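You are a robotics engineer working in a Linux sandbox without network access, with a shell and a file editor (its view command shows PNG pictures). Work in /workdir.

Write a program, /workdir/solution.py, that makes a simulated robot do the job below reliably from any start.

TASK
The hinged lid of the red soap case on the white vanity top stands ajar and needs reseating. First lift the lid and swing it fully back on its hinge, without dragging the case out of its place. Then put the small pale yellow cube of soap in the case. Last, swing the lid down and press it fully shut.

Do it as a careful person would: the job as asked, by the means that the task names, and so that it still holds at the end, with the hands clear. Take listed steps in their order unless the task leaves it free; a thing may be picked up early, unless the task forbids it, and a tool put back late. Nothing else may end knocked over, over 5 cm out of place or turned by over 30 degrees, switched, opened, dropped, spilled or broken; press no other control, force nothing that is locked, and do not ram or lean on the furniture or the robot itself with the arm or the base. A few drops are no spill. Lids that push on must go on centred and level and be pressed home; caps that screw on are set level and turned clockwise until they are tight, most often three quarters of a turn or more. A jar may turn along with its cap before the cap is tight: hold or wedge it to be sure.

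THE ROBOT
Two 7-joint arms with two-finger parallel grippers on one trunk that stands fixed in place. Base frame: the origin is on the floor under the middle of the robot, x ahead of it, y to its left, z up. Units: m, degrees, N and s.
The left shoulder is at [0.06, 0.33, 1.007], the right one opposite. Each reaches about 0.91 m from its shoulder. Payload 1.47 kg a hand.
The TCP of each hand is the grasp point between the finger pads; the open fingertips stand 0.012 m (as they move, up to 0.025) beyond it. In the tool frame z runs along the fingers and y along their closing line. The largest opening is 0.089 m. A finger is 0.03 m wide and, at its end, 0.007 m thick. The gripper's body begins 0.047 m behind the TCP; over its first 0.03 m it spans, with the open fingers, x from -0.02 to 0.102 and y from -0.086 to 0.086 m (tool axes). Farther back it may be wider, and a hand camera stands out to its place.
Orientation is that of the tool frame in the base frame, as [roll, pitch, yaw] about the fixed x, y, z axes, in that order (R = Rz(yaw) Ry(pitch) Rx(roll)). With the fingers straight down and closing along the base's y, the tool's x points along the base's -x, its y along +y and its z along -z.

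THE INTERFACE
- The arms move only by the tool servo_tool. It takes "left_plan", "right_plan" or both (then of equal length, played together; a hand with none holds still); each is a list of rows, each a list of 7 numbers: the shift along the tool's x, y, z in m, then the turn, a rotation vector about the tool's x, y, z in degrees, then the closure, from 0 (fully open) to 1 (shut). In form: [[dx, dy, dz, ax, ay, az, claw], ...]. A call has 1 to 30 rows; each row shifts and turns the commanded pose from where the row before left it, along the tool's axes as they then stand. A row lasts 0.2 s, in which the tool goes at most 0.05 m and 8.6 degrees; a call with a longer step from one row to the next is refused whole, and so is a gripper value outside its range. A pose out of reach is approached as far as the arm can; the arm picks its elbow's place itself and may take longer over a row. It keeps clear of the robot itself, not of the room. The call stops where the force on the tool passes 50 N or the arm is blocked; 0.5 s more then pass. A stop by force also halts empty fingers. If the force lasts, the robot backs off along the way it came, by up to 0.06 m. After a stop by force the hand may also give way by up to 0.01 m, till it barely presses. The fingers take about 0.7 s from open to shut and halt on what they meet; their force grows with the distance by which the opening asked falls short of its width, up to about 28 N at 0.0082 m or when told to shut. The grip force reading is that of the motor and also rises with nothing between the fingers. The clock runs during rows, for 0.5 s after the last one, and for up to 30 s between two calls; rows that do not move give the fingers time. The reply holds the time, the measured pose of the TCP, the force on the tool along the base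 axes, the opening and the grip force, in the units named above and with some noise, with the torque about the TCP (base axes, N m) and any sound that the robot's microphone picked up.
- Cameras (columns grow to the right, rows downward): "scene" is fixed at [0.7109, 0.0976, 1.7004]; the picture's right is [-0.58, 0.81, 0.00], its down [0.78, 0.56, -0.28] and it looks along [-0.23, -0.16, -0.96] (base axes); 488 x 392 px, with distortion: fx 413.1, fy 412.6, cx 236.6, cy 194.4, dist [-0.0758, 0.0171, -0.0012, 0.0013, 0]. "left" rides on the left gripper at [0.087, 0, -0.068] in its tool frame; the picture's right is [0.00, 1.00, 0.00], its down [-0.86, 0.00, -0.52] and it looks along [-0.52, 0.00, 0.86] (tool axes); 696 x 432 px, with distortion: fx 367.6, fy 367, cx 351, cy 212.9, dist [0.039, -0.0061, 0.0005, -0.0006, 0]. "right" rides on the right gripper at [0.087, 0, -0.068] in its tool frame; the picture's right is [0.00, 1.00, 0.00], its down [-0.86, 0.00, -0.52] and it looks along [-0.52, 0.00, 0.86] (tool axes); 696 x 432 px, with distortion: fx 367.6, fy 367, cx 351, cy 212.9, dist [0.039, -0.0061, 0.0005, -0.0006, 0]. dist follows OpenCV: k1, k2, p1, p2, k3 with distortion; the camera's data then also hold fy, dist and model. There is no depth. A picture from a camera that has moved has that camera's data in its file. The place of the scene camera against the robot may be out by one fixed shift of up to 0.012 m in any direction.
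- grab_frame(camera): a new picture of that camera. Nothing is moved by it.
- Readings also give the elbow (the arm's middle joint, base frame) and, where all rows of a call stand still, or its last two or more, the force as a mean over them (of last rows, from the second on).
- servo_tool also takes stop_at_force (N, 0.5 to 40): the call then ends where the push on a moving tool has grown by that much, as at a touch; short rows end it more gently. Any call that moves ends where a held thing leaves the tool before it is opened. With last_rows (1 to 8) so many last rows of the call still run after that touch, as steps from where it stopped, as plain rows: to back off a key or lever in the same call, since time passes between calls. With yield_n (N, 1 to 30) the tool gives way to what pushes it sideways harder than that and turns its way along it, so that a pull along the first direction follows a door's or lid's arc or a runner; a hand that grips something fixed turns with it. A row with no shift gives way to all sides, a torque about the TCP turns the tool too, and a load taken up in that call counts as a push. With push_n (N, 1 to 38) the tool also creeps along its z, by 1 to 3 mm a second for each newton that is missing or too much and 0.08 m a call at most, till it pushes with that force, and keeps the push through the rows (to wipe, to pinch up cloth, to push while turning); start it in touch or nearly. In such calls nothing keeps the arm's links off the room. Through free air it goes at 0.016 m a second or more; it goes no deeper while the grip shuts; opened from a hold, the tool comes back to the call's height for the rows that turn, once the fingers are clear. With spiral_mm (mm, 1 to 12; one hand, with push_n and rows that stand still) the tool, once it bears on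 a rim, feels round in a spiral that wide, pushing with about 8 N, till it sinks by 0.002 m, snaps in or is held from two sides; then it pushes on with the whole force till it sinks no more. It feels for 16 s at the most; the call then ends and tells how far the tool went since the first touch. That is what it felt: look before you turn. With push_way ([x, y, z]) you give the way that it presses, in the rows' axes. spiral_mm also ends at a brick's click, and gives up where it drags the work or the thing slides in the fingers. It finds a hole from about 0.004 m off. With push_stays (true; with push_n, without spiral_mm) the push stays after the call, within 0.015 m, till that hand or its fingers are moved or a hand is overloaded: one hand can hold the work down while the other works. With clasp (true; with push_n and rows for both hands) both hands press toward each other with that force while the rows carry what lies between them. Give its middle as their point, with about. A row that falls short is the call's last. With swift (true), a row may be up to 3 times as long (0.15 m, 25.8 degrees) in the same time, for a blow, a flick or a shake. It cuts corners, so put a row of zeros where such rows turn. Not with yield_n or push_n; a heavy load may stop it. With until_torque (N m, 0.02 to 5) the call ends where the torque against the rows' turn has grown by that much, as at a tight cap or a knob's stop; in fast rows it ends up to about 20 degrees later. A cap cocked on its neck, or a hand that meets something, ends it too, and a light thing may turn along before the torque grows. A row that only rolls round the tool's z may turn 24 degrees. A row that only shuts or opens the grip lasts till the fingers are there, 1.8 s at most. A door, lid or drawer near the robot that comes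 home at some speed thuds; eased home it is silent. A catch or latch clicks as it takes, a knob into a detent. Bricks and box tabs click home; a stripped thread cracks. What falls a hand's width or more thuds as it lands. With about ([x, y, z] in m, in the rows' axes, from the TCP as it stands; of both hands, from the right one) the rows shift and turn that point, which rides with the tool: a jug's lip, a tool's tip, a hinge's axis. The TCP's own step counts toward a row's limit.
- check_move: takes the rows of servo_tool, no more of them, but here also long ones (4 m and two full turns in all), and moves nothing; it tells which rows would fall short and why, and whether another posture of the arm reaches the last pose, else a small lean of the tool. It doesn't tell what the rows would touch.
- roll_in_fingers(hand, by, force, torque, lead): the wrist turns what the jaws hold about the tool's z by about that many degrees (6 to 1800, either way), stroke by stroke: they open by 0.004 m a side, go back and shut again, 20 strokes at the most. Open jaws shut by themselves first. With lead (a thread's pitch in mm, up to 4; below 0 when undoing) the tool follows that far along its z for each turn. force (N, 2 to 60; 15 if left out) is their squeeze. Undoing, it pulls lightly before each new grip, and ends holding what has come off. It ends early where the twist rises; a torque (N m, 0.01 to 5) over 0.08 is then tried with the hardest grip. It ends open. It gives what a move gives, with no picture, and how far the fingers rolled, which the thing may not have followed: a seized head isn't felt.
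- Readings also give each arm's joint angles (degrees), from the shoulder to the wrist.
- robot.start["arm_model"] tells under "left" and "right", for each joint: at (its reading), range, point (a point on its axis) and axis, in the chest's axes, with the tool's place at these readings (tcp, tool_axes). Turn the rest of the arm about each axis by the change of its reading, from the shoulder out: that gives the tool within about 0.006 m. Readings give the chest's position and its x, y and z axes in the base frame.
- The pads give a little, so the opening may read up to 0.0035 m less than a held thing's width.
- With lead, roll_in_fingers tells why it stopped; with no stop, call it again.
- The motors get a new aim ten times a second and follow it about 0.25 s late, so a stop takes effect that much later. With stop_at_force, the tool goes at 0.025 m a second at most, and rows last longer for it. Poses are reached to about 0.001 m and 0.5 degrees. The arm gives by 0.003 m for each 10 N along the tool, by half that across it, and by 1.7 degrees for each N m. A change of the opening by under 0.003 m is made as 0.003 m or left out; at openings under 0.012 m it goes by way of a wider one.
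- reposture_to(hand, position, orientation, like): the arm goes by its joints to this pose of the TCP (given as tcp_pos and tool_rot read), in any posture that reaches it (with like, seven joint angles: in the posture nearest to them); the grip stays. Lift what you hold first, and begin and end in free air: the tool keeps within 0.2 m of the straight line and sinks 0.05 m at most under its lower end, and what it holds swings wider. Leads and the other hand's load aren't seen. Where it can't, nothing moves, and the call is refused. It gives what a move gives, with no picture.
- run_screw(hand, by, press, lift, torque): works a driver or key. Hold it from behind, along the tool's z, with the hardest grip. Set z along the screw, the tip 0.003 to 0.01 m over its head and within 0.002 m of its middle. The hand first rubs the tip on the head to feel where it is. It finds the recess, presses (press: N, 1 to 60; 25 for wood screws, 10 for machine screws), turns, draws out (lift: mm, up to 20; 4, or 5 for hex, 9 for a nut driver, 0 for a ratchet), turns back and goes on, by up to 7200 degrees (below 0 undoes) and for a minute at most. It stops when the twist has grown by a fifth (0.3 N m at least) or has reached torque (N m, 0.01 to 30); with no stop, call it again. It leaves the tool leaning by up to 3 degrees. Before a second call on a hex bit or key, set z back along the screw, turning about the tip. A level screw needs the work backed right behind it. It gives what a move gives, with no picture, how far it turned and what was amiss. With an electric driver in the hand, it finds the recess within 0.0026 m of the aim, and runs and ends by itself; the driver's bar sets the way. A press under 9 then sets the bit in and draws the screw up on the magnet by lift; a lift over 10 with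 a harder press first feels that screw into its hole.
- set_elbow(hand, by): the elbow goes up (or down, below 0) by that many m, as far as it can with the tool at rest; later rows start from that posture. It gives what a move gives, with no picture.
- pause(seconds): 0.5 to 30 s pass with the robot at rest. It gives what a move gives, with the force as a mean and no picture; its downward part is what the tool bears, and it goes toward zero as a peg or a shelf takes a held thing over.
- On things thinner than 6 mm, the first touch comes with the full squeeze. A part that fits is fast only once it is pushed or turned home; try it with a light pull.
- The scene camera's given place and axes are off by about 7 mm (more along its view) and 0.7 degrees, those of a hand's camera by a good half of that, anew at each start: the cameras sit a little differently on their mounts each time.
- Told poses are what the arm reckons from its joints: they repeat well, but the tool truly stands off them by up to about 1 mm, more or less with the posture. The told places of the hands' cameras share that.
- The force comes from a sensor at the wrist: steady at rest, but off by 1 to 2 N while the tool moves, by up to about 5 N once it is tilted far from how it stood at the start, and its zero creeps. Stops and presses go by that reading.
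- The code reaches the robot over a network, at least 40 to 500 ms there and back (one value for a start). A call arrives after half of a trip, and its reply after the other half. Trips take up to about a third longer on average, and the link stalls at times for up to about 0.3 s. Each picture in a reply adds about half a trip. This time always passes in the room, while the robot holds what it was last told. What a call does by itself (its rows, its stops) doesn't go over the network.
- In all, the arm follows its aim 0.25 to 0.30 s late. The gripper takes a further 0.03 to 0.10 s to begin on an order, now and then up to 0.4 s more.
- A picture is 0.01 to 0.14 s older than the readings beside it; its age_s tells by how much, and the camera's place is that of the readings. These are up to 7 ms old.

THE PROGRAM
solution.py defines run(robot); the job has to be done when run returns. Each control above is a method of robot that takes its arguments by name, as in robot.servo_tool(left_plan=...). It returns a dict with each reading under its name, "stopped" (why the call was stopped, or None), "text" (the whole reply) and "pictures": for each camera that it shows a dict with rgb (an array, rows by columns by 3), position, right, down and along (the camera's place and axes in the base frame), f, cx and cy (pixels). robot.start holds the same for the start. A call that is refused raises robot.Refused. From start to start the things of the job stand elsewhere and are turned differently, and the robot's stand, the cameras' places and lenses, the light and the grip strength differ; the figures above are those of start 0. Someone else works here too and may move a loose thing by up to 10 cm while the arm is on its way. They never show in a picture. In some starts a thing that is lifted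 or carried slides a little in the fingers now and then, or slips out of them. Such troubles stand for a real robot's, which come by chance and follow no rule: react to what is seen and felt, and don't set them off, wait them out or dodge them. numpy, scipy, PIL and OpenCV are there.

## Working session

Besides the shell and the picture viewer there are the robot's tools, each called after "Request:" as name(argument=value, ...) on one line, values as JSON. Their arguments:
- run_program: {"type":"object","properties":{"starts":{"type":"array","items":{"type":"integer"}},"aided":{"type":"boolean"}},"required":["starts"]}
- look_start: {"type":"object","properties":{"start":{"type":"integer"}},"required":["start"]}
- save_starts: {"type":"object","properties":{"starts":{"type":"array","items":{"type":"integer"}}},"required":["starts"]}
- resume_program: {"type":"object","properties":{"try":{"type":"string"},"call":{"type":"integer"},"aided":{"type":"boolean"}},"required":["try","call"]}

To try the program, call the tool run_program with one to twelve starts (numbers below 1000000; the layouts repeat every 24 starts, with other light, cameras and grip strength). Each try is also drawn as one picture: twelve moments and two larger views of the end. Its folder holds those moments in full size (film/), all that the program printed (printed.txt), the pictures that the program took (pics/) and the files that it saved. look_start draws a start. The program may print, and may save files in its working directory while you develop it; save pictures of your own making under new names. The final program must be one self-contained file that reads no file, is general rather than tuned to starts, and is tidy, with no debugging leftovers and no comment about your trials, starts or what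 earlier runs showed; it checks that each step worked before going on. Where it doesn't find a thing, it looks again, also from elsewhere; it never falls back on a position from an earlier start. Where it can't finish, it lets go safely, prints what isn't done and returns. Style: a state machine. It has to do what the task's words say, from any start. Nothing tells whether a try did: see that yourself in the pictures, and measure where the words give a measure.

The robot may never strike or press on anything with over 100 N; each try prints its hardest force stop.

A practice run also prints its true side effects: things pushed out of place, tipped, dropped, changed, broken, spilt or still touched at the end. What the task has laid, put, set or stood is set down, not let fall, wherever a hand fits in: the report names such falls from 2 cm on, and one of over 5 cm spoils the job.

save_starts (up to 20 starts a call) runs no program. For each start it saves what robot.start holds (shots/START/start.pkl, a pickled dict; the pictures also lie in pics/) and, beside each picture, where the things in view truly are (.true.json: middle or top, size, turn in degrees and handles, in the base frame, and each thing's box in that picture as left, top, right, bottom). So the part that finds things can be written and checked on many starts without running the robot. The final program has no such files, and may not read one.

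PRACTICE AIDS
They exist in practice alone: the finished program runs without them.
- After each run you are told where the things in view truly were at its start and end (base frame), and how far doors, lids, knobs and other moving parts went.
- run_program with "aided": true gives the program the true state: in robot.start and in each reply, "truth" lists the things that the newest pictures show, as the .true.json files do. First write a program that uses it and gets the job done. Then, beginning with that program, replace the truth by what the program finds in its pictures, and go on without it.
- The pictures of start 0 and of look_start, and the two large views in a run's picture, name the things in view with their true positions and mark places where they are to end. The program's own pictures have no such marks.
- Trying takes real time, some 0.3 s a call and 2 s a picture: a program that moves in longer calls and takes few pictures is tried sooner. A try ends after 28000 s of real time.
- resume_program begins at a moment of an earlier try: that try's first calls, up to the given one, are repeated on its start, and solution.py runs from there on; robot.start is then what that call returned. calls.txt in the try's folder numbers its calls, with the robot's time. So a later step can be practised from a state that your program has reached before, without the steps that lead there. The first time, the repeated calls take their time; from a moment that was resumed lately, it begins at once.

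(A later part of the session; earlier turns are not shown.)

View /workdir/view/scenes0.png

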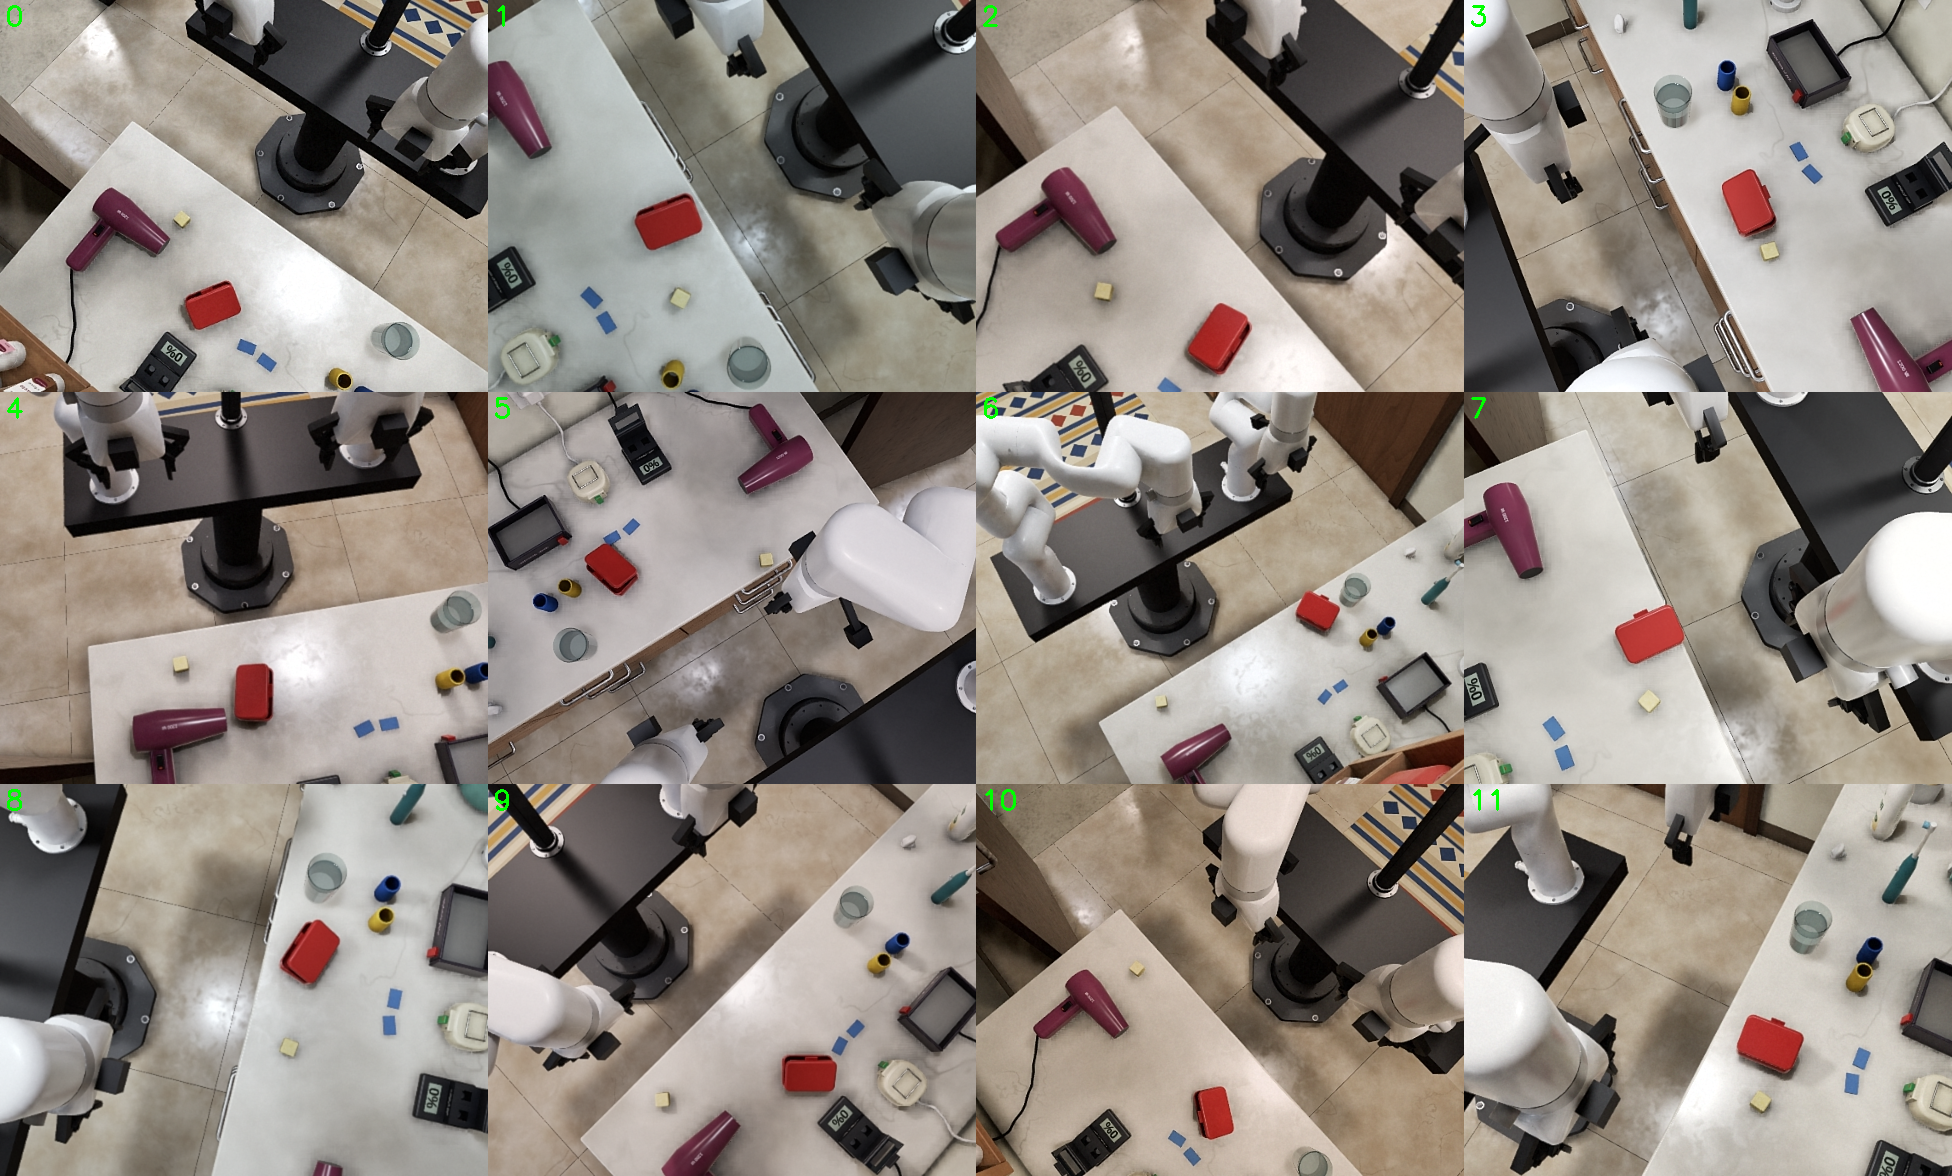

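View /workdir/view/scenes1.png

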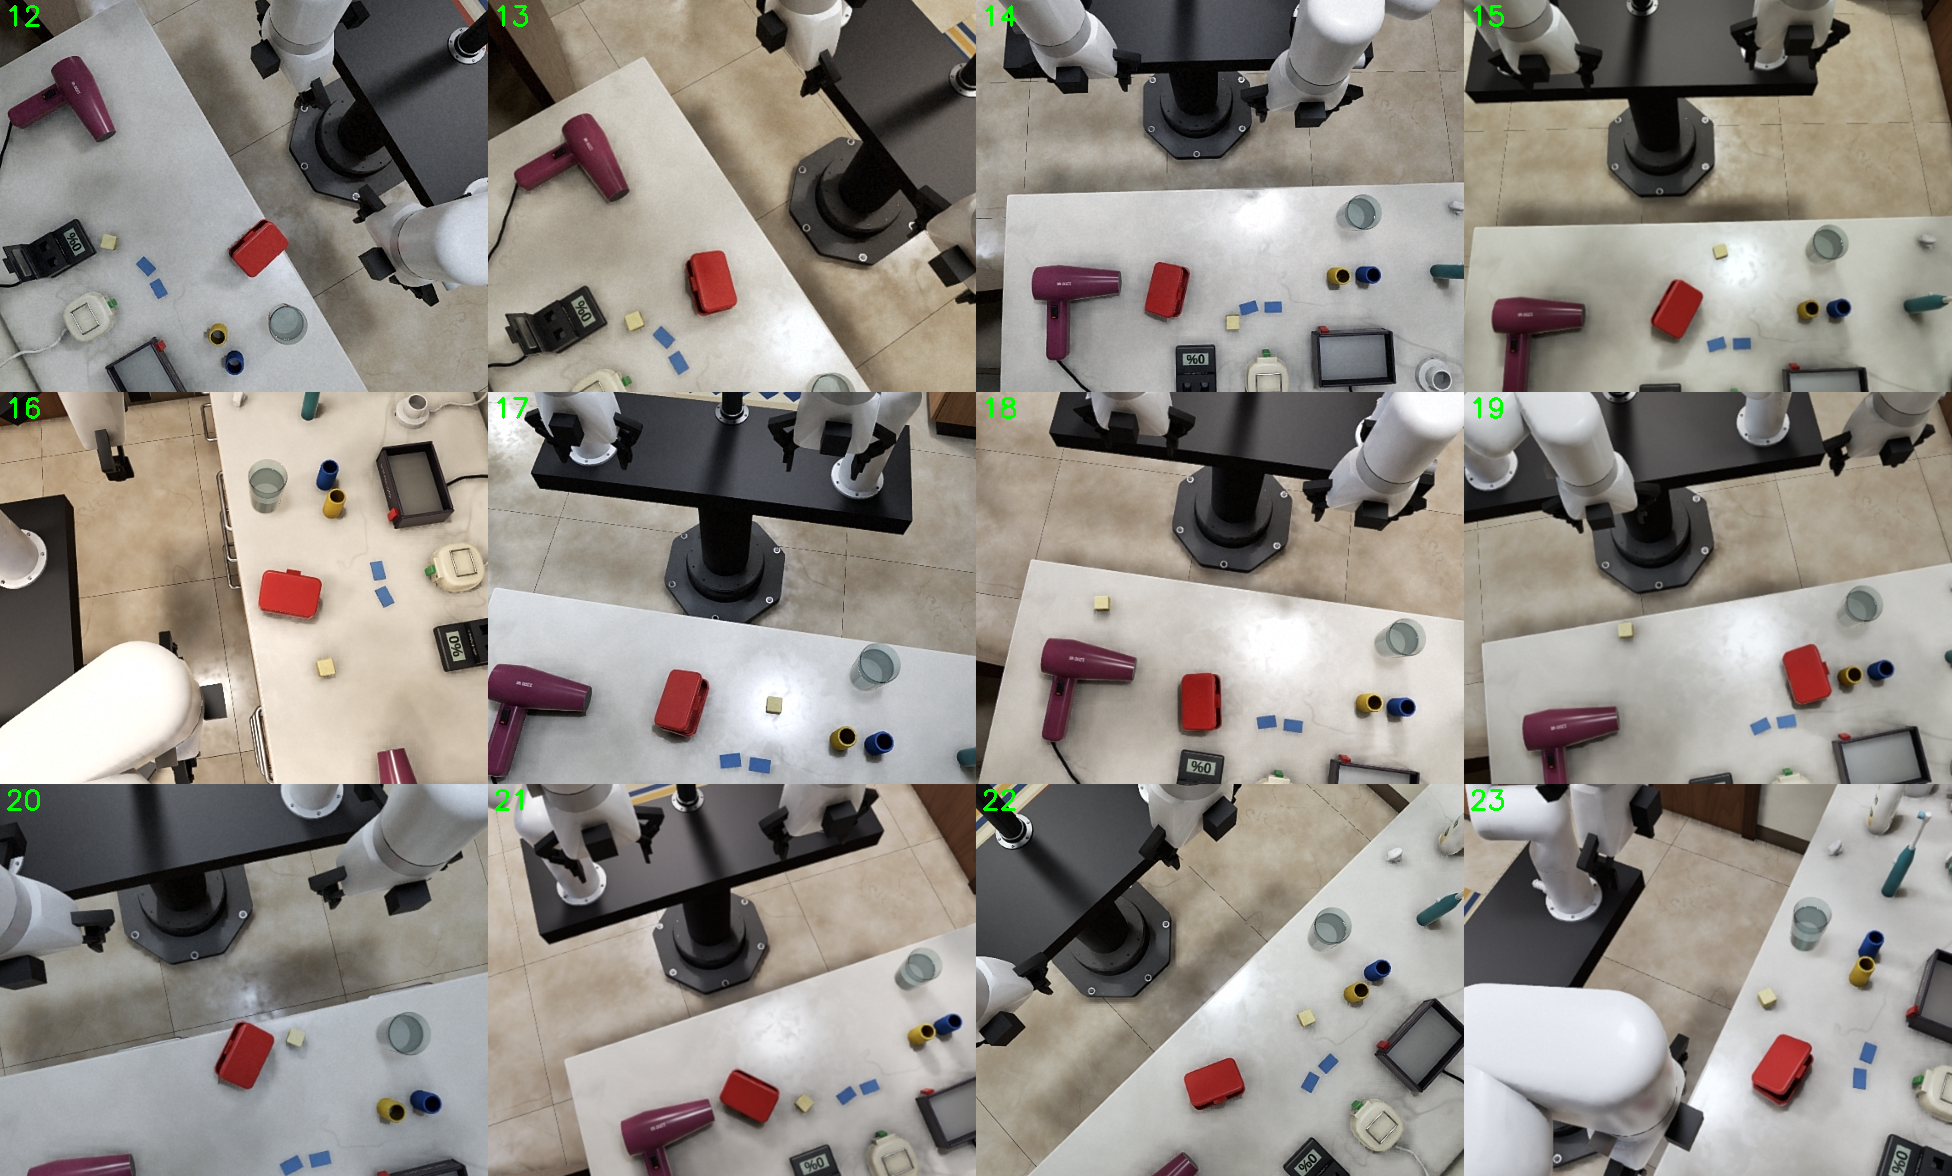

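```bash
cd /workdir; cat > solution.py <<'EOF'
import numpy as np, pickle
from scipy.spatial.transform import Rotation as Rot

def pose(r,h):
    return np.array(r[h+'_tcp_pos']), Rot.from_euler('xyz',r[h+'_tool_rot'],degrees=True).as_matrix()

def rows_to(p,R,p1,R1,claw,step=0.045,ang=8.0):
    rv=Rot.from_matrix(R.T@R1).as_rotvec()
    n=int(max(1,np.ceil(np.linalg.norm(p1-p)/step),np.ceil(np.degrees(np.linalg.norm(rv))/ang)))
    rows=[]
    for i in range(n):
        Ri=R@Rot.from_rotvec(rv*i/n).as_matrix()
        rows.append([*(Ri.T@(p1-p)/n),*np.degrees(rv/n),claw])
    return [[float(x) for x in r] for r in rows]

def run(robot):
    r=robot.start
    T={t['name']:t for t in r['truth']} if isinstance(r['truth'],list) else r['truth']
    print(r['truth'])
    c=np.array(T['soap case']['centre'])
    h='right'
    def go(p1,R1,claw=0):
        nonlocal r
        p,R=pose(r,h)
        rows=rows_to(p,R,p1,R1,claw)
        print(robot.check_move(**{h+'_plan':rows[:30]}))
        for i in range(0,len(rows),30):
            r=robot.servo_tool(**{h+'_plan':rows[i:i+30]})
        print(r['text'], list(r['pictures']) if 'pictures' in r else None, list(r))
    def down(yaw,tilt=0):
        return Rot.from_euler('z',yaw,degrees=True).as_matrix()@np.diag([-1.,1,-1])@Rot.from_euler('y',tilt,degrees=True).as_matrix()
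    p,R=pose(r,'left')
    r=robot.servo_tool(left_plan=rows_to(p,R,np.array([0.3,0.45,1.15]),R,0))
    for yaw,tilt,d in [(0,0,0.2),(0,31,0.2),(45,0,0.19),(80,-15,0.2),(80,0,0.19),(-45,0,0.19),(-90,-15,0.2)]:
        R1=down(yaw,tilt)
        al=R1@np.array([-0.6,0,0.8]) if False else R1@np.array([-0.52,0,0.856])
        cam=c+[0,0,0.02]-al*d
        p1=cam-R1@np.array([0.087,0,-0.068])
        p1[2]=max(p1[2],0.94)
        go(p1,R1)
        g=robot.grab_frame(camera=h)
        print(list(g))
    g=robot.grab_frame(camera='scene')
    go(p1+[0,0,0.05],R1,1)
    g=robot.grab_frame(camera=h)
    g=robot.grab_frame(camera='left')
EOF
```

```text
(no output)
```

Request:
run_program(starts=[1], aided=true)

```text
start 1: the program ran to its end; ended at 22 s after 27 calls; force stops 0; side effects: none; picture: runs/003_start1/film.png
truly, at the start (base frame, m): soap case lid middle [0.562, 0.035, 0.875], turned to 29.8 degrees (shut 0.0, open 130.0); soap cube middle [0.615, 0.15, 0.832], turned 30.0 degrees; soap case middle [0.561, 0.028, 0.836], turned -11.0 degrees; drinking glass middle [0.569, 0.29, 0.868], turned -90.0 degrees
truly, at the end (base frame, m): soap case lid middle [0.562, 0.035, 0.875], turned to 29.8 degrees (shut 0.0, open 130.0); soap cube middle [0.615, 0.15, 0.832], turned 30.0 degrees; soap case middle [0.561, 0.028, 0.836], turned -11.0 degrees; mosquito mat middle [0.749, 0.07, 0.822], turned -75.0 degrees; drinking glass middle [0.569, 0.29, 0.868], turned -90.0 degrees; mosquito mat middle [0.749, 0.12, 0.822], turned -90.0 degrees; hair roller middle [0.689, 0.25, 0.851], turned -90.0 degrees; hair roller middle [0.689, 0.31, 0.851], turned -90.0 degrees; roller heater switch middle [0.794, 0.215, 0.845], turned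 to -9.0 degrees (shut -9.0, open 9.0); vaporiser switch middle [0.836, 0.1, 0.84], turned to -9.0 degrees (shut -9.0, open 9.0); mosquito vaporiser middle [0.887, 0.1, 0.842], turned -90.0 degrees; battery charger middle [0.871, -0.04, 0.856], turned -90.0 degrees; roller heater middle [0.849, 0.27, 0.845], turned -90.0 degrees; hair dryer middle [0.749, -0.27, 0.852], turned -90.0 degrees; tissue wad middle [0.557, 0.523, 0.834], turned -89.0 degrees; toothbrush button middle [0.674, 0.47, 0.91], slid to -0.0 (shut 0.0, open 0.003)
truly, parts that move: soap case lid turns from 0 (shut) to 130 (open) degrees: 29.8 at the start, 29.8 to 29.8 on the way, 29.8 at the end; vaporiser switch turns from -9 (shut) to 9 (open) degrees: -9 at the start, -9 to -9 on the way, -9 at the end; roller heater switch turns from -9 (shut) to 9 (open) degrees: -9 at the start, -9 to -9 on the way, -9 at the end; vanity top right drawer slides from 0 (shut) to 362 (open) mm: 0 at the start, 0 to 0 on the way, 0 at the end; hair dryer switch turns from -9 (shut) to 9 (open) degrees: -9 at the start, -9 to -9 on the way, -9 at the end; toothbrush button slides from 0 (shut) to 3 (open) mm: -0 at the start, -0 to -0 on the way, -0 at the end
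centre': [0.836, 0.1, 0.84], 'handles': [[0.832, 0.1, 0.841]], 'moves': 'turns', 'axis': [0.0, -1.0, 0.0], 'pivot': [0.838, 0.1, 0.84], 'now': -9.0, 'shut_open': [-9.0, 9.0]}, {'name': 'mosquito vaporiser', 'centre': [0.887, 0.1, 0.842], 'size': [0.086, 0.091, 0.044], 'yaw': -90.0, 'tilt': 0, 'foot_top_z': [0.82, 0.864]}, {'name': 'battery charger', 'centre': [0.871, -0.04, 0.856], 'size': [0.08, 0.104, 0.072], 'yaw': -90.0, 'tilt': 0, 'foot_top_z': [0.82, 0.892]}, {'name': 'roller heater', 'centre': [0.849, 0.27, 0.845], 'size': [0.15, 0.1, 0.05], 'yaw': -90.0, 'tilt': 0, 'foot_top_z': [0.82, 0.87]}, {'name': 'hair dryer', 'centre': [0.749, -0.27, 0.852], 'size': [0.165, 0.18, 0.066], 'yaw': -90.0, 'tilt': 3, 'foot_top_z': [0.814, 0.889], 'handles': [[0.789, -0.313, 0.849]]}, {'name': 'vanity top right drawer', 'centre': [0.732, -0.151, 0.66], 'handles': [[0.495, -0.151, 0.688]], 'moves': 'slides', 'axis': [-1.0, 0.0, 0.0], 'now': 0.0, 'shut_open': [0.0, 0.362]}, {'name': 'tissue wad', 'centre': [0.557, 0.523, 0.834], 'size': [0.04, 0.036, 0.032], 'yaw': -89.0, 'tilt': 29, 'foot_top_z': [0.808, 0.86]}], 'pictures': {}}
t: 21.6
left_tcp_pos: [0.3002, 0.4494, 1.1502]
left_tool_rot: [-180.0, 0.0, 180.0]
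left_ft_force: [-0.1, 0.2, 0.0]
left_torque: [-0.03, -0.02, 0.0]
left_opening: 0.0889
left_finger_force: 0.2
left_joint angles: [51.6, -58.1, -34.0, 115.9, -31.3, 113.7, -161.7]
left_elbow: [-0.0571, 0.5249, 1.199]
right_tcp_pos: [0.5609, 0.0698, 0.9764]
right_tool_rot: [-179.9, 15.1, 89.9]
right_ft_force: [-0.1, 0.4, 0.9]
right_torque: [-0.02, -0.02, 0.01]
right_opening: 0.0
right_finger_force: 22.5
right_joint angles: [33.5, 70.8, 97.6, 19.2, -100.9, 122.5, -40.6]
right_elbow: [0.26, -0.135, 1.1101]
right hand out of reach, approached as far as the arm can: row 2 (row 2: the arm is stretched; short by 0.025 m and 0.0 degrees)
right joints allow a turn about the tool's z of: [220.0, -130.0]
chest position: [-0.0, -0.0001, 1.007]
chest axes: [[1.0, 0.0, 0.0], [0.0, 1.0, 0.0], [0.0, 0.0, 1.0]] [] ['stopped', 'text', 't', 'left_tcp_pos', 'left_tool_rot', 'left_ft_force', 'left_torque', 'left_opening', 'left_finger_force', 'left_joint angles', 'left_elbow', 'right_tcp_pos', 'right_tool_rot', 'right_ft_force', 'right_torque', 'right_opening', 'right_finger_force', 'right_joint angles', 'right_elbow', 'right hand out of reach, approached as far as the arm can', "right joints allow a turn about the tool's z of", 'chest position', 'chest axes', 'truth', 'pictures']
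```

```bash
cd /workdir; ls runs/003_start1 runs/003_start1/*/; cat runs/003_start1/calls.txt | cut -c1-200; cut -c1-500 runs/003_start1/printed.txt | grep -v -E "^left|^chest" | head -120
```

```text
runs/003_start1:
calls.txt
film
film.png
pics
printed.txt
solution.py

runs/003_start1/film/:
00_0s.png
01_0s.png
02_5s.png
03_5s.png
04_11s.png
05_11s.png
06_17s.png
07_17s.png
08_20s.png
09_20s.png
10_22s.png
11_22s.png

runs/003_start1/pics/:
000_left.json
000_left.png
000_right.json
000_right.png
000_scene.json
000_scene.png
004_right.json
004_right.png
008_right.json
008_right.png
011_right.json
011_right.png
015_right.json
015_right.png
018_right.json
018_right.png
022_right.json
022_right.png
025_right.json
025_right.png
026_scene.json
026_scene.png
029_right.json
029_right.png
030_left.json
030_left.png
1 2.6 s servo_tool
2 2.7 s check_move
3 4.8 s servo_tool
4 4.9 s grab_frame
5 5.1 s check_move
6 6.3 s servo_tool
7 6.5 s grab_frame
8 6.7 s check_move
9 8.8 s servo_tool
10 8.9 s grab_frame
11 9.1 s check_move
12 11.4 s servo_tool
13 11.5 s grab_frame
14 11.7 s check_move
15 13.3 s servo_tool
16 13.4 s grab_frame
17 13.6 s check_move
18 17.5 s servo_tool
19 17.6 s grab_frame
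20 17.8 s check_move
21 19.8 s servo_tool
22 19.9 s grab_frame
23 20.1 s grab_frame
24 20.3 s check_move
25 21.6 s servo_tool
26 21.7 s grab_frame
27 21.9 s grab_frame
[{'name': 'soap case lid', 'centre': [0.562, 0.035, 0.875], 'handles': [[0.556, 0.002, 0.891]], 'moves': 'turns', 'axis': [-0.98, 0.19, 0.0], 'pivot': [0.567, 0.061, 0.853], 'now': 29.8, 'shut_open': [0.0, 130.0]}, {'name': 'soap cube', 'centre': [0.615, 0.15, 0.832], 'size': [0.027, 0.027, 0.024], 'yaw': 30.0, 'tilt': 0, 'foot_top_z': [0.82, 0.844]}, {'name': 'soap case', 'centre': [0.561, 0.028, 0.836], 'size': [0.1, 0.068, 0.032], 'yaw': -11.0, 'tilt': 0, 'foot_top_z': [0.82, 0.852]}, {'name'
{'stopped': None, 'text': 'every row is in reach', 'every row is in reach': '', 'truth': [{'name': 'soap case lid', 'centre': [0.562, 0.035, 0.875], 'handles': [[0.556, 0.002, 0.891]], 'moves': 'turns', 'axis': [-0.98, 0.19, 0.0], 'pivot': [0.567, 0.061, 0.853], 'now': 29.8, 'shut_open': [0.0, 130.0]}, {'name': 'soap cube', 'centre': [0.615, 0.15, 0.832], 'size': [0.027, 0.027, 0.024], 'yaw': 30.0, 'tilt': 0, 'foot_top_z': [0.82, 0.844]}, {'name': 'soap case', 'centre': [0.561, 0.028, 0.836], 's
t: 4.8
right_tcp_pos: [0.5452, 0.0282, 0.9602]
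right_tool_rot: [180.0, -0.1, 179.9]
right_ft_force: [-0.3, -0.3, 0.8]
right_torque: [0.06, -0.05, 0.0]
right_opening: 0.0889
right_finger_force: 0.0
right_joint angles: [43.6, 26.9, -9.4, 82.3, 4.5, 71.2, -146.2]
right_elbow: [0.195, -0.2129, 1.2448]
right joints allow a turn about the tool's z of: [350.0, -30.0]
['stopped', 'text', 'taken', 'truth', 'pictures']
{'stopped': None, 'text': 'right hand would fall short: row 3, 4 (row 3: the arm is stretched; short by 0.01 m and 6.0 degrees; no clear posture reaches the last pose from here; it does with the tool turned by [18.0, -21.0, -11.0] degrees about the base axes)', 'right hand would fall short': 'row 3, 4 (row 3: the arm is stretched; short by 0.01 m and 6.0 degrees; no clear posture reaches the last pose from here; it does with the tool turned by [18.0, -21.0, -11.0] degrees about the base axes)', 
t: 6.3
right_tcp_pos: [0.5755, 0.0283, 0.9552]
right_tool_rot: [-180.0, -17.3, 179.8]
right_ft_force: [0.0, -0.1, 0.3]
right_torque: [0.01, -0.01, 0.0]
right_opening: 0.0889
right_finger_force: 0.1
right_joint angles: [32.2, 58.9, -4.7, 27.9, 13.1, 108.1, -148.1]
right_elbow: [0.297, -0.1851, 1.1129]
right hand out of reach, approached as far as the arm can: row 3 (row 3: the arm is stretched; short by 0.01 m and 6.0 degrees)
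right joints allow a turn about the tool's z of: [330.0, -30.0]
['stopped', 'text', 'taken', 'truth', 'pictures']
{'stopped': None, 'text': 'every row is in reach', 'every row is in reach': '', 'truth': [{'name': 'soap case lid', 'centre': [0.562, 0.035, 0.875], 'handles': [[0.556, 0.002, 0.891]], 'moves': 'turns', 'axis': [-0.98, 0.19, 0.0], 'pivot': [0.567, 0.061, 0.853], 'now': 29.8, 'shut_open': [0.0, 130.0]}, {'name': 'soap cube', 'centre': [0.615, 0.15, 0.832], 'size': [0.027, 0.027, 0.024], 'yaw': 30.0, 'tilt': 0, 'foot_top_z': [0.82, 0.844]}, {'name': 'soap case', 'centre': [0.561, 0.028, 0.836], 's
t: 8.8
right_tcp_pos: [0.5524, 0.0188, 0.9505]
right_tool_rot: [-179.9, 0.0, -135.0]
right_ft_force: [0.7, 0.1, 0.1]
right_torque: [-0.01, 0.08, 0.0]
right_opening: 0.0889
right_finger_force: 0.0
right_joint angles: [2.4, 34.2, 45.3, 82.8, -24.8, 73.2, -175.1]
right_elbow: [0.2538, -0.2838, 1.228]
right joints allow a turn about the tool's z of: [360.0, 0.0]
['stopped', 'text', 'taken', 'truth', 'pictures']
{'stopped': None, 'text': 'right hand would fall short: row 4, 5 (row 4: joint 7 at its end (1 is at the shoulder); short by 0.005 m and 6.0 degrees; another posture of the arm reaches the last pose)', 'right hand would fall short': 'row 4, 5 (row 4: joint 7 at its end (1 is at the shoulder); short by 0.005 m and 6.0 degrees; another posture of the arm reaches the last pose)', 'truth': [{'name': 'soap case lid', 'centre': [0.562, 0.035, 0.875], 'handles': [[0.556, 0.002, 0.891]], 'moves': 'turns
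t: 11.4
right_tcp_pos: [0.5517, -0.0008, 0.9505]
right_tool_rot: [179.0, 9.7, -112.4]
right_ft_force: [0.4, -0.2, 0.3]
right_torque: [0.02, 0.07, 0.01]
right_opening: 0.0889
right_finger_force: 0.0
right_joint angles: [-18.8, 91.2, 117.2, 91.9, -90.2, 107.4, -175.0]
right_elbow: [0.353, -0.3802, 1.025]
right hand out of reach, approached as far as the arm can: row 4 (row 4: joint 7 at its end (1 is at the shoulder); short by 0.005 m and 6.0 degrees)
right joints allow a turn about the tool's z of: [350.0, 0.0]
['stopped', 'text', 'taken', 'truth', 'pictures']
{'stopped': None, 'text': 'right hand would fall short: row 1, 2 (row 1: joint 7 at its end (1 is at the shoulder); short by 0.009 m and 8.0 degrees; another posture of the arm reaches the last pose)', 'right hand would fall short': 'row 1, 2 (row 1: joint 7 at its end (1 is at the shoulder); short by 0.009 m and 8.0 degrees; another posture of the arm reaches the last pose)', 'truth': [{'name': 'soap case lid', 'centre': [0.562, 0.035, 0.875], 'handles': [[0.556, 0.002, 0.891]], 'moves': 'turns
t: 13.3
right_tcp_pos: [0.5527, -0.0028, 0.9517]
right_tool_rot: [179.0, 9.7, -112.4]
right_ft_force: [0.1, 0.1, 0.5]
right_torque: [-0.03, 0.02, 0.0]
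right_opening: 0.0889
right_finger_force: 0.1
right_joint angles: [-19.0, 91.0, 117.2, 91.8, -90.1, 107.5, -175.2]
right_elbow: [0.353, -0.3811, 1.026]
right hand out of reach, approached as far as the arm can: row 1 (row 1: joint 7 at its end (1 is at the shoulder); short by 0.009 m and 8.0 degrees)
right joints allow a turn about the tool's z of: [350.0, 0.0]
['stopped', 'text', 'taken', 'truth', 'pictures']
{'stopped': None, 'text': 'every row is in reach', 'every row is in reach': '', 'truth': [{'name': 'soap case lid', 'centre': [0.562, 0.035, 0.875], 'handles': [[0.556, 0.002, 0.891]], 'moves': 'turns', 'axis': [-0.98, 0.19, 0.0], 'pivot': [0.567, 0.061, 0.853], 'now': 29.8, 'shut_open': [0.0, 130.0]}, {'name': 'soap cube', 'centre': [0.615, 0.15, 0.832], 'size': [0.027, 0.027, 0.024], 'yaw': 30.0, 'tilt': 0, 'foot_top_z': [0.82, 0.844]}, {'name': 'soap case', 'centre': [0.561, 0.028, 0.836], 's
t: 17.5
right_tcp_pos: [0.5528, 0.0378, 0.9502]
right_tool_rot: [179.8, -0.2, 135.2]
right_ft_force: [0.5, -0.5, 0.0]
right_torque: [0.09, 0.08, 0.0]
right_opening: 0.0889
right_finger_force: 0.0
right_joint angles: [-5.0, 83.6, 112.7, 74.5, -89.6, 113.2, -64.2]
right_elbow: [0.352, -0.3071, 1.0599]
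right joints allow a turn about the tool's z of: [240.0, -110.0]
['stopped', 'text', 'taken', 'truth', 'pictures']
{'stopped': None, 'text': 'every row is in reach', 'every row is in reach': '', 'truth': [{'name': 'soap case lid', 'centre': [0.562, 0.035, 0.875], 'handles': [[0.556, 0.002, 0.891]], 'moves': 'turns', 'axis': [-0.98, 0.19, 0.0], 'pivot': [0.567, 0.061, 0.853], 'now': 29.8, 'shut_open': [0.0, 130.0]}, {'name': 'soap cube', 'centre': [0.615, 0.15, 0.832], 'size': [0.027, 0.027, 0.024], 'yaw': 30.0, 'tilt': 0, 'foot_top_z': [0.82, 0.844]}, {'name': 'soap case', 'centre': [0.561, 0.028, 0.836], 's
t: 19.8
right_tcp_pos: [0.5604, 0.07, 0.9514]
right_tool_rot: [-179.9, 14.9, 89.9]
right_ft_force: [-0.2, 0.0, 0.0]
right_torque: [0.02, -0.02, 0.01]
right_opening: 0.0889
right_finger_force: 0.1
right_joint angles: [21.9, 74.0, 99.3, 38.0, -95.2, 121.3, -31.5]
right_elbow: [0.3002, -0.1779, 1.096]
right joints allow a turn about the tool's z of: [210.0, -140.0]
['stopped', 'text', 'taken', 'truth', 'pictures']
{'stopped': None, 'text': 'right hand would fall short: row 2 (row 2: the arm is stretched; short by 0.025 m and 0.0 degrees; no clear posture reaches the last pose from here; it does with the tool turned by [11.0, -10.0, 3.0] degrees about the base axes)', 'right hand would fall short': 'row 2 (row 2: the arm is stretched; short by 0.025 m and 0.0 degrees; no clear posture reaches the last pose from here; it does with the tool turned by [11.0, -10.0, 3.0] degrees about the base axes)', 'truth':
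t: 21.6
right_tcp_pos: [0.5609, 0.0698, 0.9764]
right_tool_rot: [-179.9, 15.1, 89.9]
right_ft_force: [-0.1, 0.4, 0.9]
right_torque: [-0.02, -0.02, 0.01]
right_opening: 0.0
right_finger_force: 22.5
right_joint angles: [33.5, 70.8, 97.6, 19.2, -100.9, 122.5, -40.6]
right_elbow: [0.26, -0.135, 1.1101]
right hand out of reach, approached as far as the arm can: row 2 (row 2: the arm is stretched; short by 0.025 m and 0.0 degrees)
right joints allow a turn about the tool's z of: [220.0, -130.0]
```

View /workdir/runs/003_start1/film.png

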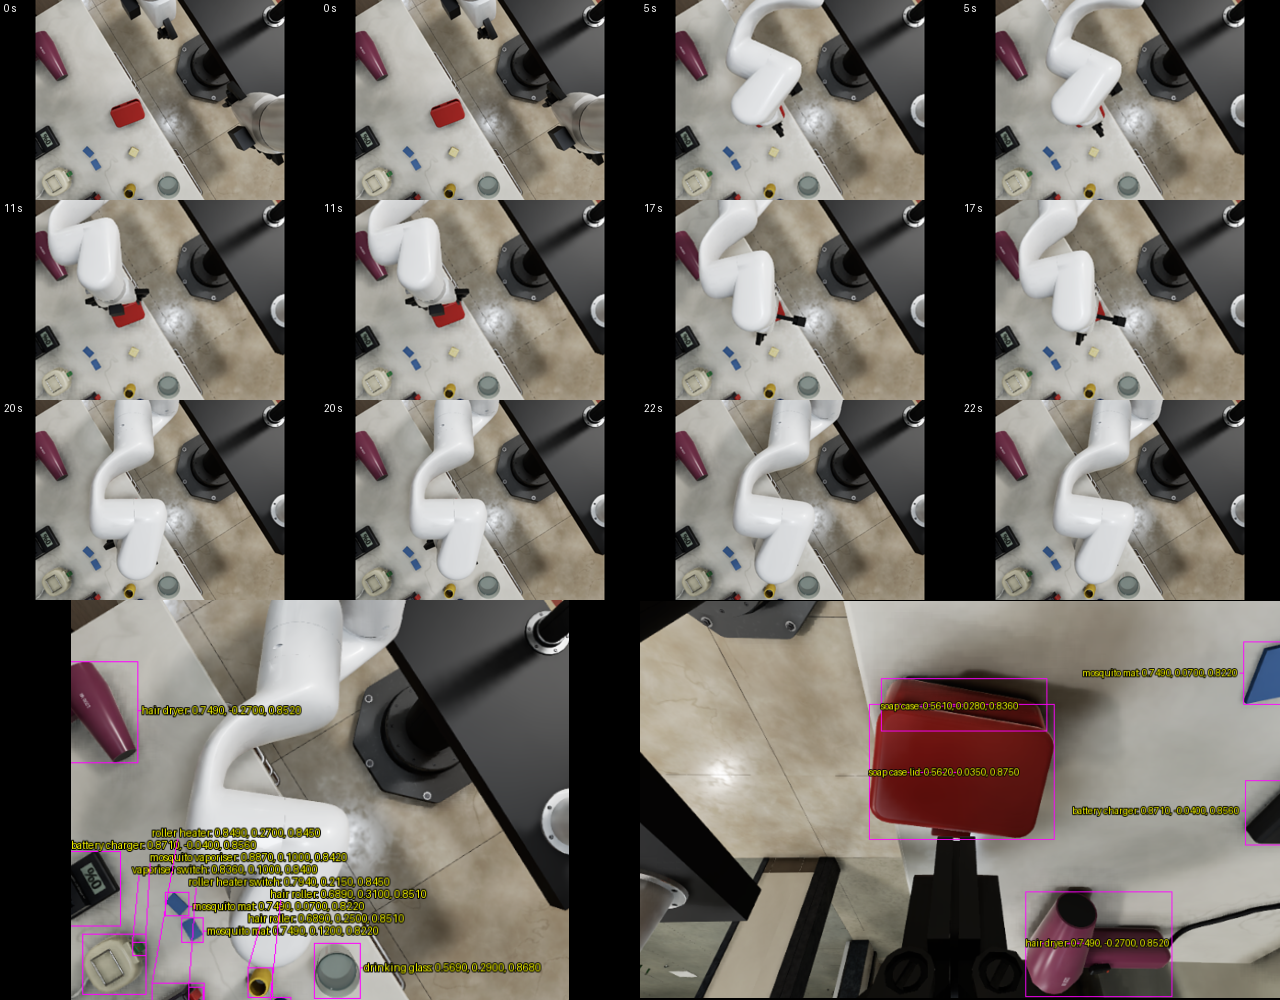

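```bash
cd /workdir; python3 -c "
import cv2,numpy as np,glob
fs=[f'runs/003_start1/pics/{n}_right.png' for n in ['004','008','011','015','022','025']]
ims=[cv2.imread(f) for f in fs]
ims=[np.clip(255*(i/255.)**0.7,0,255).astype(np.uint8) for i in ims]
ims=[cv2.resize(i[0:330,170:530],None,fx=1.8,fy=1.8,interpolation=cv2.INTER_CUBIC) for i in ims]
cv2.imwrite('view/a.png',np.vstack([np.hstack(ims[3*r:3*r+3]) for r in range(2)]))
"
```

```text
(no output)
```

View /workdir/view/a.png

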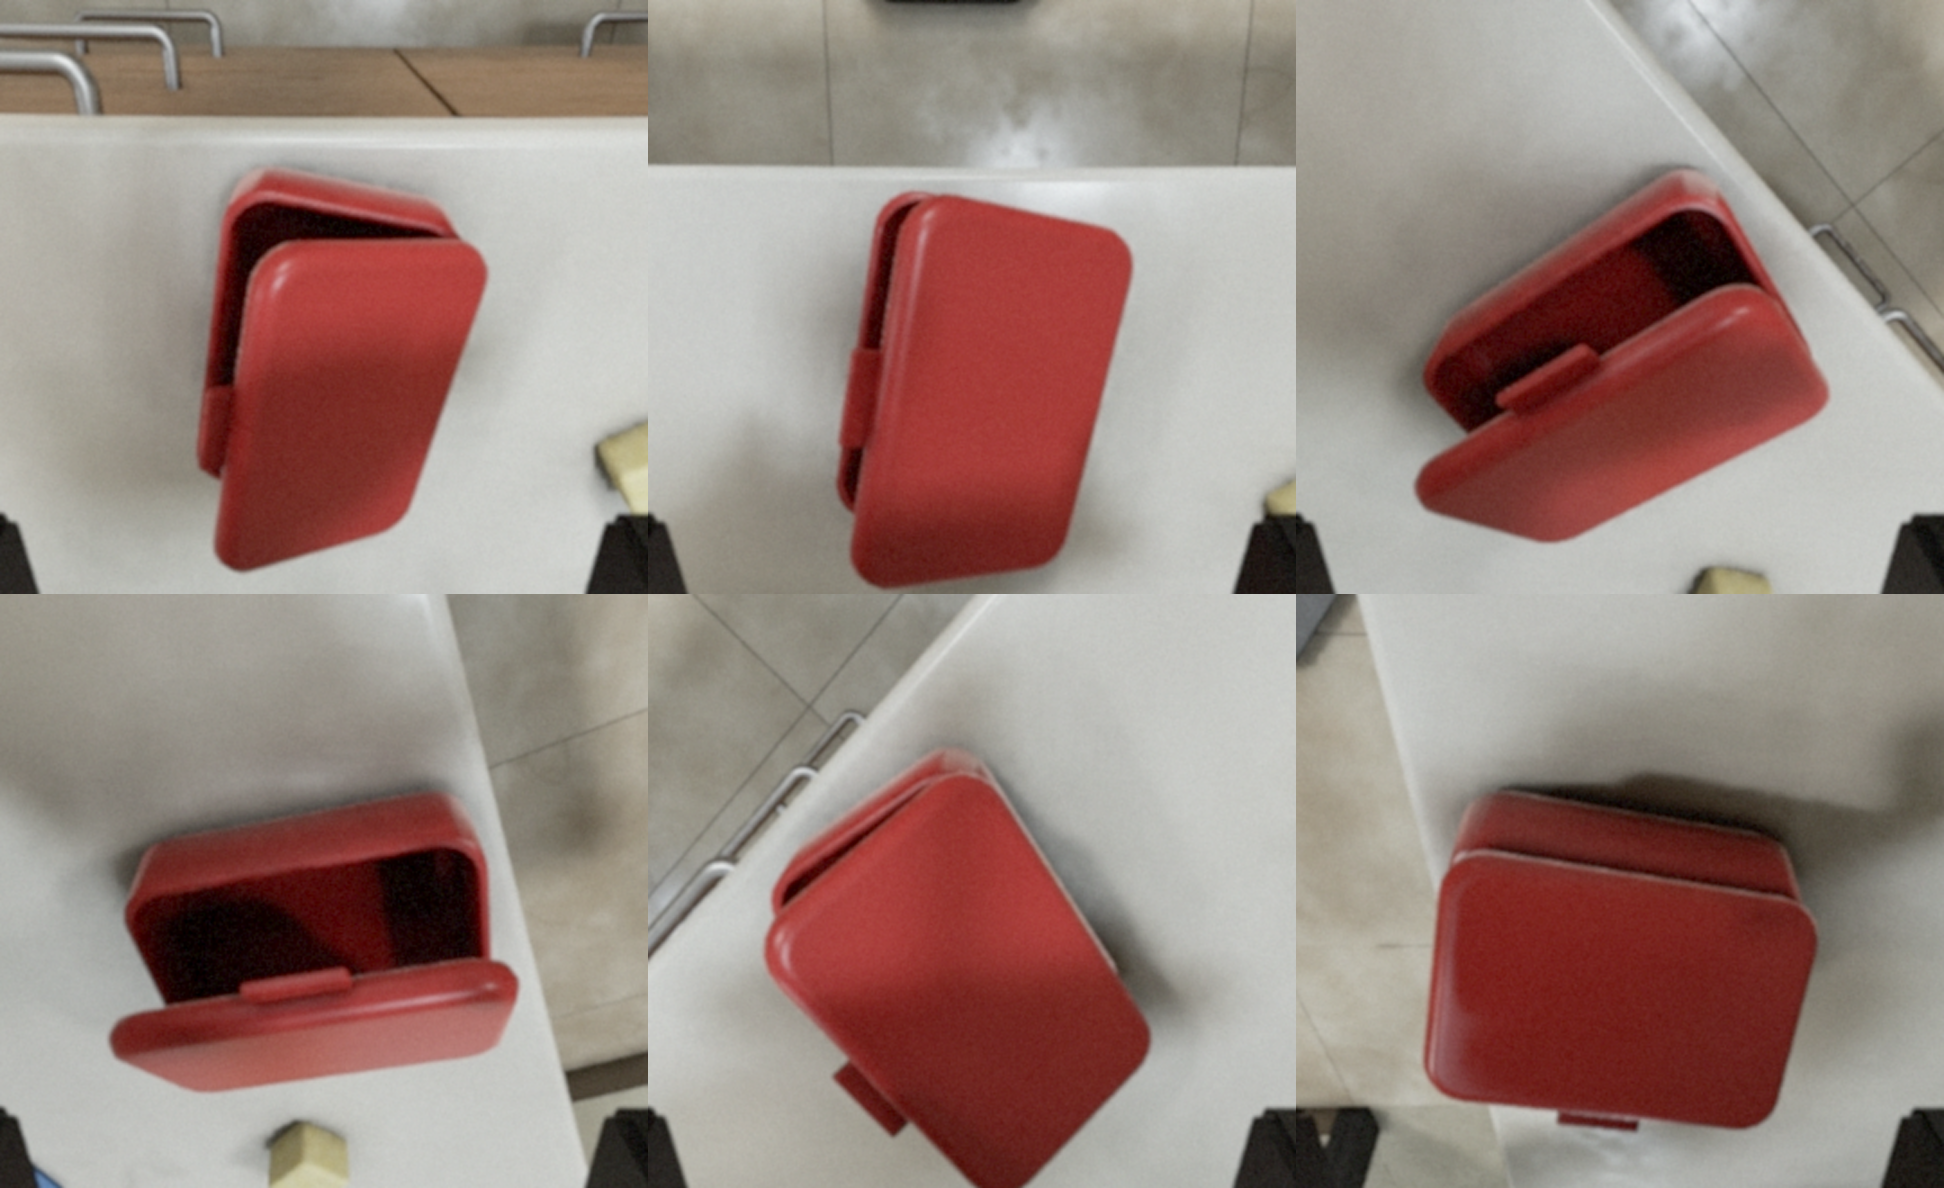

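```bash
cd /workdir; mkdir -p dev; cat > dev/geofit.py <<'EOF'
import numpy as np, cv2, json, sys
from scipy.optimize import least_squares
from scipy.spatial.transform import Rotation as Rot
def load(base):
    c=json.load(open(base+'.json')); c['rgb']=cv2.imread(base+'.png')[:,:,::-1].copy()
    for k in ('position','right','down','along','dist'): c[k]=np.array(c[k],float)
    return c
def rr(a,b,r,n=7):
    P=[]
    for k,(sx,sy) in enumerate([(1,1),(-1,1),(-1,-1),(1,-1)]):
        t=np.linspace(0,np.pi/2,n)+k*np.pi/2
        P.append(np.c_[sx*(a-r)+r*np.cos(t),sy*(b-r)+r*np.sin(t)])
    return np.vstack(P)
def ring(a,b,r,z,inset=0):
    p=rr(a-inset,b-inset,max(r-inset,1e-4)); return np.c_[p,np.full(len(p),z)]
def parts(g,x,y,yaw,phi):
    a,b,r,h,fb,la,lb,lr,l0,l1,fl,tw,t1,tz0,tz1,hy,hz=g
    base=[ring(a,b,r,h)]+[ring(a,b,r,fb*(1-np.sin(t)),fb*(1-np.cos(t))) for t in np.linspace(0,np.pi/2,4)]
    lid=[ring(la,lb,lr,l0)]+[ring(la,lb,lr,l1-fl*(1-np.sin(t)),fl*(1-np.cos(t))) for t in np.linspace(0,np.pi/2,4)]
    tab=np.array([[sx*tw,yy,zz] for sx in(-1,1) for yy in(-t1,-0.03) for zz in(tz0,tz1)])
    H=np.array([0,hy,hz]);Rl=Rot.from_euler('x',-phi).as_matrix()
    out=[np.vstack(base),(np.vstack(lid)-H)@Rl.T+H,(tab-H)@Rl.T+H]
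    R=Rot.from_euler('z',yaw).as_matrix()
    return [p@R.T+[x,y,0.82] for p in out]
def edge_pts(c):
    im=cv2.GaussianBlur(c['rgb'].astype(np.float32),(0,0),0.6)
    R,G,B=im[...,0],im[...,1],im[...,2]
    m=((R>1.55*G+6)&(R>1.55*B+6)).astype(np.uint8)
    m=cv2.morphologyEx(m,cv2.MORPH_CLOSE,np.ones((3,3)))
    cs,_=cv2.findContours(m,cv2.RETR_EXTERNAL,cv2.CHAIN_APPROX_NONE)
    cs=max(cs,key=cv2.contourArea)[:,0].astype(float)
    from scipy.ndimage import gaussian_filter1d,map_coordinates
    sm=gaussian_filter1d(cs,2,axis=0,mode='wrap'); t=np.roll(sm,-1,0)-np.roll(sm,1,0); t/=np.linalg.norm(t,axis=1)[:,None]+1e-9
    n=np.c_[-t[:,1],t[:,0]]
    s=np.arange(-4,5.01,0.25)
    P=sm[:,None]+n[:,None]*s[None,:,None]
    g=map_coordinates(G+B,[P[...,1],P[...,0]],order=1)
    lo,hi=g[:,:3].mean(1),g[:,-3:].mean(1)
    ok=hi-lo>50
    d=np.gradient(g,axis=1); d=np.clip(d-0.5*d.max(1,keepdims=True),0,None)
    off=(d*s).sum(1)/(d.sum(1)+1e-9)
    p=(sm+n*off[:,None])[ok]
    K=np.array([[c['f'],0,c['cx']],[0,c['fy'],c['cy']],[0,0,1]])
    return p,cv2.undistortPoints(p[:,None].astype(np.float64),K,c['dist'])[:,0]
def sd(poly,p):
    h=cv2.convexHull(poly.astype(np.float32),returnPoints=False)[:,0]; v=poly[h]
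    e=np.roll(v,-1,0)-v; L=np.linalg.norm(e,axis=1); k=L>1e-7
    n=np.c_[e[:,1],-e[:,0]][k]/L[k,None]
    return (p@n.T-(v[k]*n).sum(1)).max(1)
def camproj(c,P,e):
    Rc=np.array([c['right'],c['down'],c['along']])
    q=(P-c['position'])@Rc.T
    q=(q-e[:3])@Rot.from_rotvec(e[3:]).as_matrix()
    return q[:,:2]/q[:,2:]
if __name__=='__main__':
    cams=[load(f'runs/003_start1/pics/{n}_right') for n in ['004','008','011','015','022','025']]
    E=[edge_pts(c) for c in cams]
    g0=np.array([.05,.034,.012,.032,.003,.05,.034,.012,.033,.043,.003,.014,.043,.033,.038,.034,.033])
    names='a,b,r,h,fb,la,lb,lr,l0,l1,fl,tw,t1,tz0,tz1,hy,hz'.split(',')
    sg=np.full(17,0.004); sg[[0,1,3,15,16]]=0.0003
    def res(v):
        g=v[:17];P=parts(g,*v[17:21]);e=v[21:]
        out=[np.min([sd(camproj(c,p,e),u) for p in P],0)*c['f'] for c,(_,u) in zip(cams,E)]
        return np.concatenate(out+[(g-g0)/sg*3,e/np.r_[[.003]*3,[.006]*3]*3,[(v[20]-np.radians(29.8))*1000]])
    v0=np.r_[g0,0.561,0.028,np.radians(-11),np.radians(29.8),np.zeros(6)]
    s=least_squares(res,v0,loss='soft_l1',f_scale=0.7,x_scale=0.001,diff_step=None)
    print(dict(zip(names,np.round(s.x[:17]*1000,1).tolist())),s.x[17:19],np.degrees(s.x[19:21]),s.x[21:24]*1000,np.degrees(s.x[24:]),np.sqrt(np.mean(s.fun**2)))
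    ims=[]
    for c,(p,u) in zip(cams,E):
        im=cv2.resize(c['rgb'][:,:,::-1],None,fx=2,fy=2,interpolation=cv2.INTER_CUBIC)
        K=np.array([[c['f'],0,c['cx']],[0,c['fy'],c['cy']],[0,0,1]])
        for P in parts(s.x[:17],*s.x[17:21]):
            q=camproj(c,P,s.x[21:]); px=cv2.projectPoints(np.c_[q,np.ones(len(q))],np.zeros(3),np.zeros(3),K,c['dist'])[0][:,0]
            cv2.polylines(im,[cv2.convexHull(((px*2+0.5)*16).astype(np.int32))],True,(0,255,0),1,cv2.LINE_AA,4)
        ims.append(im[0:660,380:1020])
    cv2.imwrite('view/a.png',np.vstack([np.hstack(ims[3*r:3*r+3]) for r in range(2)]))
EOF
time python3 dev/geofit.py
```

```text
{'a': 50.0, 'b': 33.2, 'r': 11.3, 'h': 32.0, 'fb': 7.6, 'la': 50.3, 'lb': 34.0, 'lr': 11.7, 'l0': 36.6, 'l1': 44.5, 'fl': 5.7, 'tw': 12.2, 't1': 40.4, 'tz0': 36.1, 'tz1': 36.1, 'hy': 34.0, 'hz': 31.6} [0.56052651 0.02672099] [-10.91499321  29.77218487] [2.58103487 0.72221517 2.08145958] [-0.1354362  -0.05776667  0.06406119] 1.3015062003137488
real	3m46.158s
user	7m12.451s
sys	0m0.336s
```

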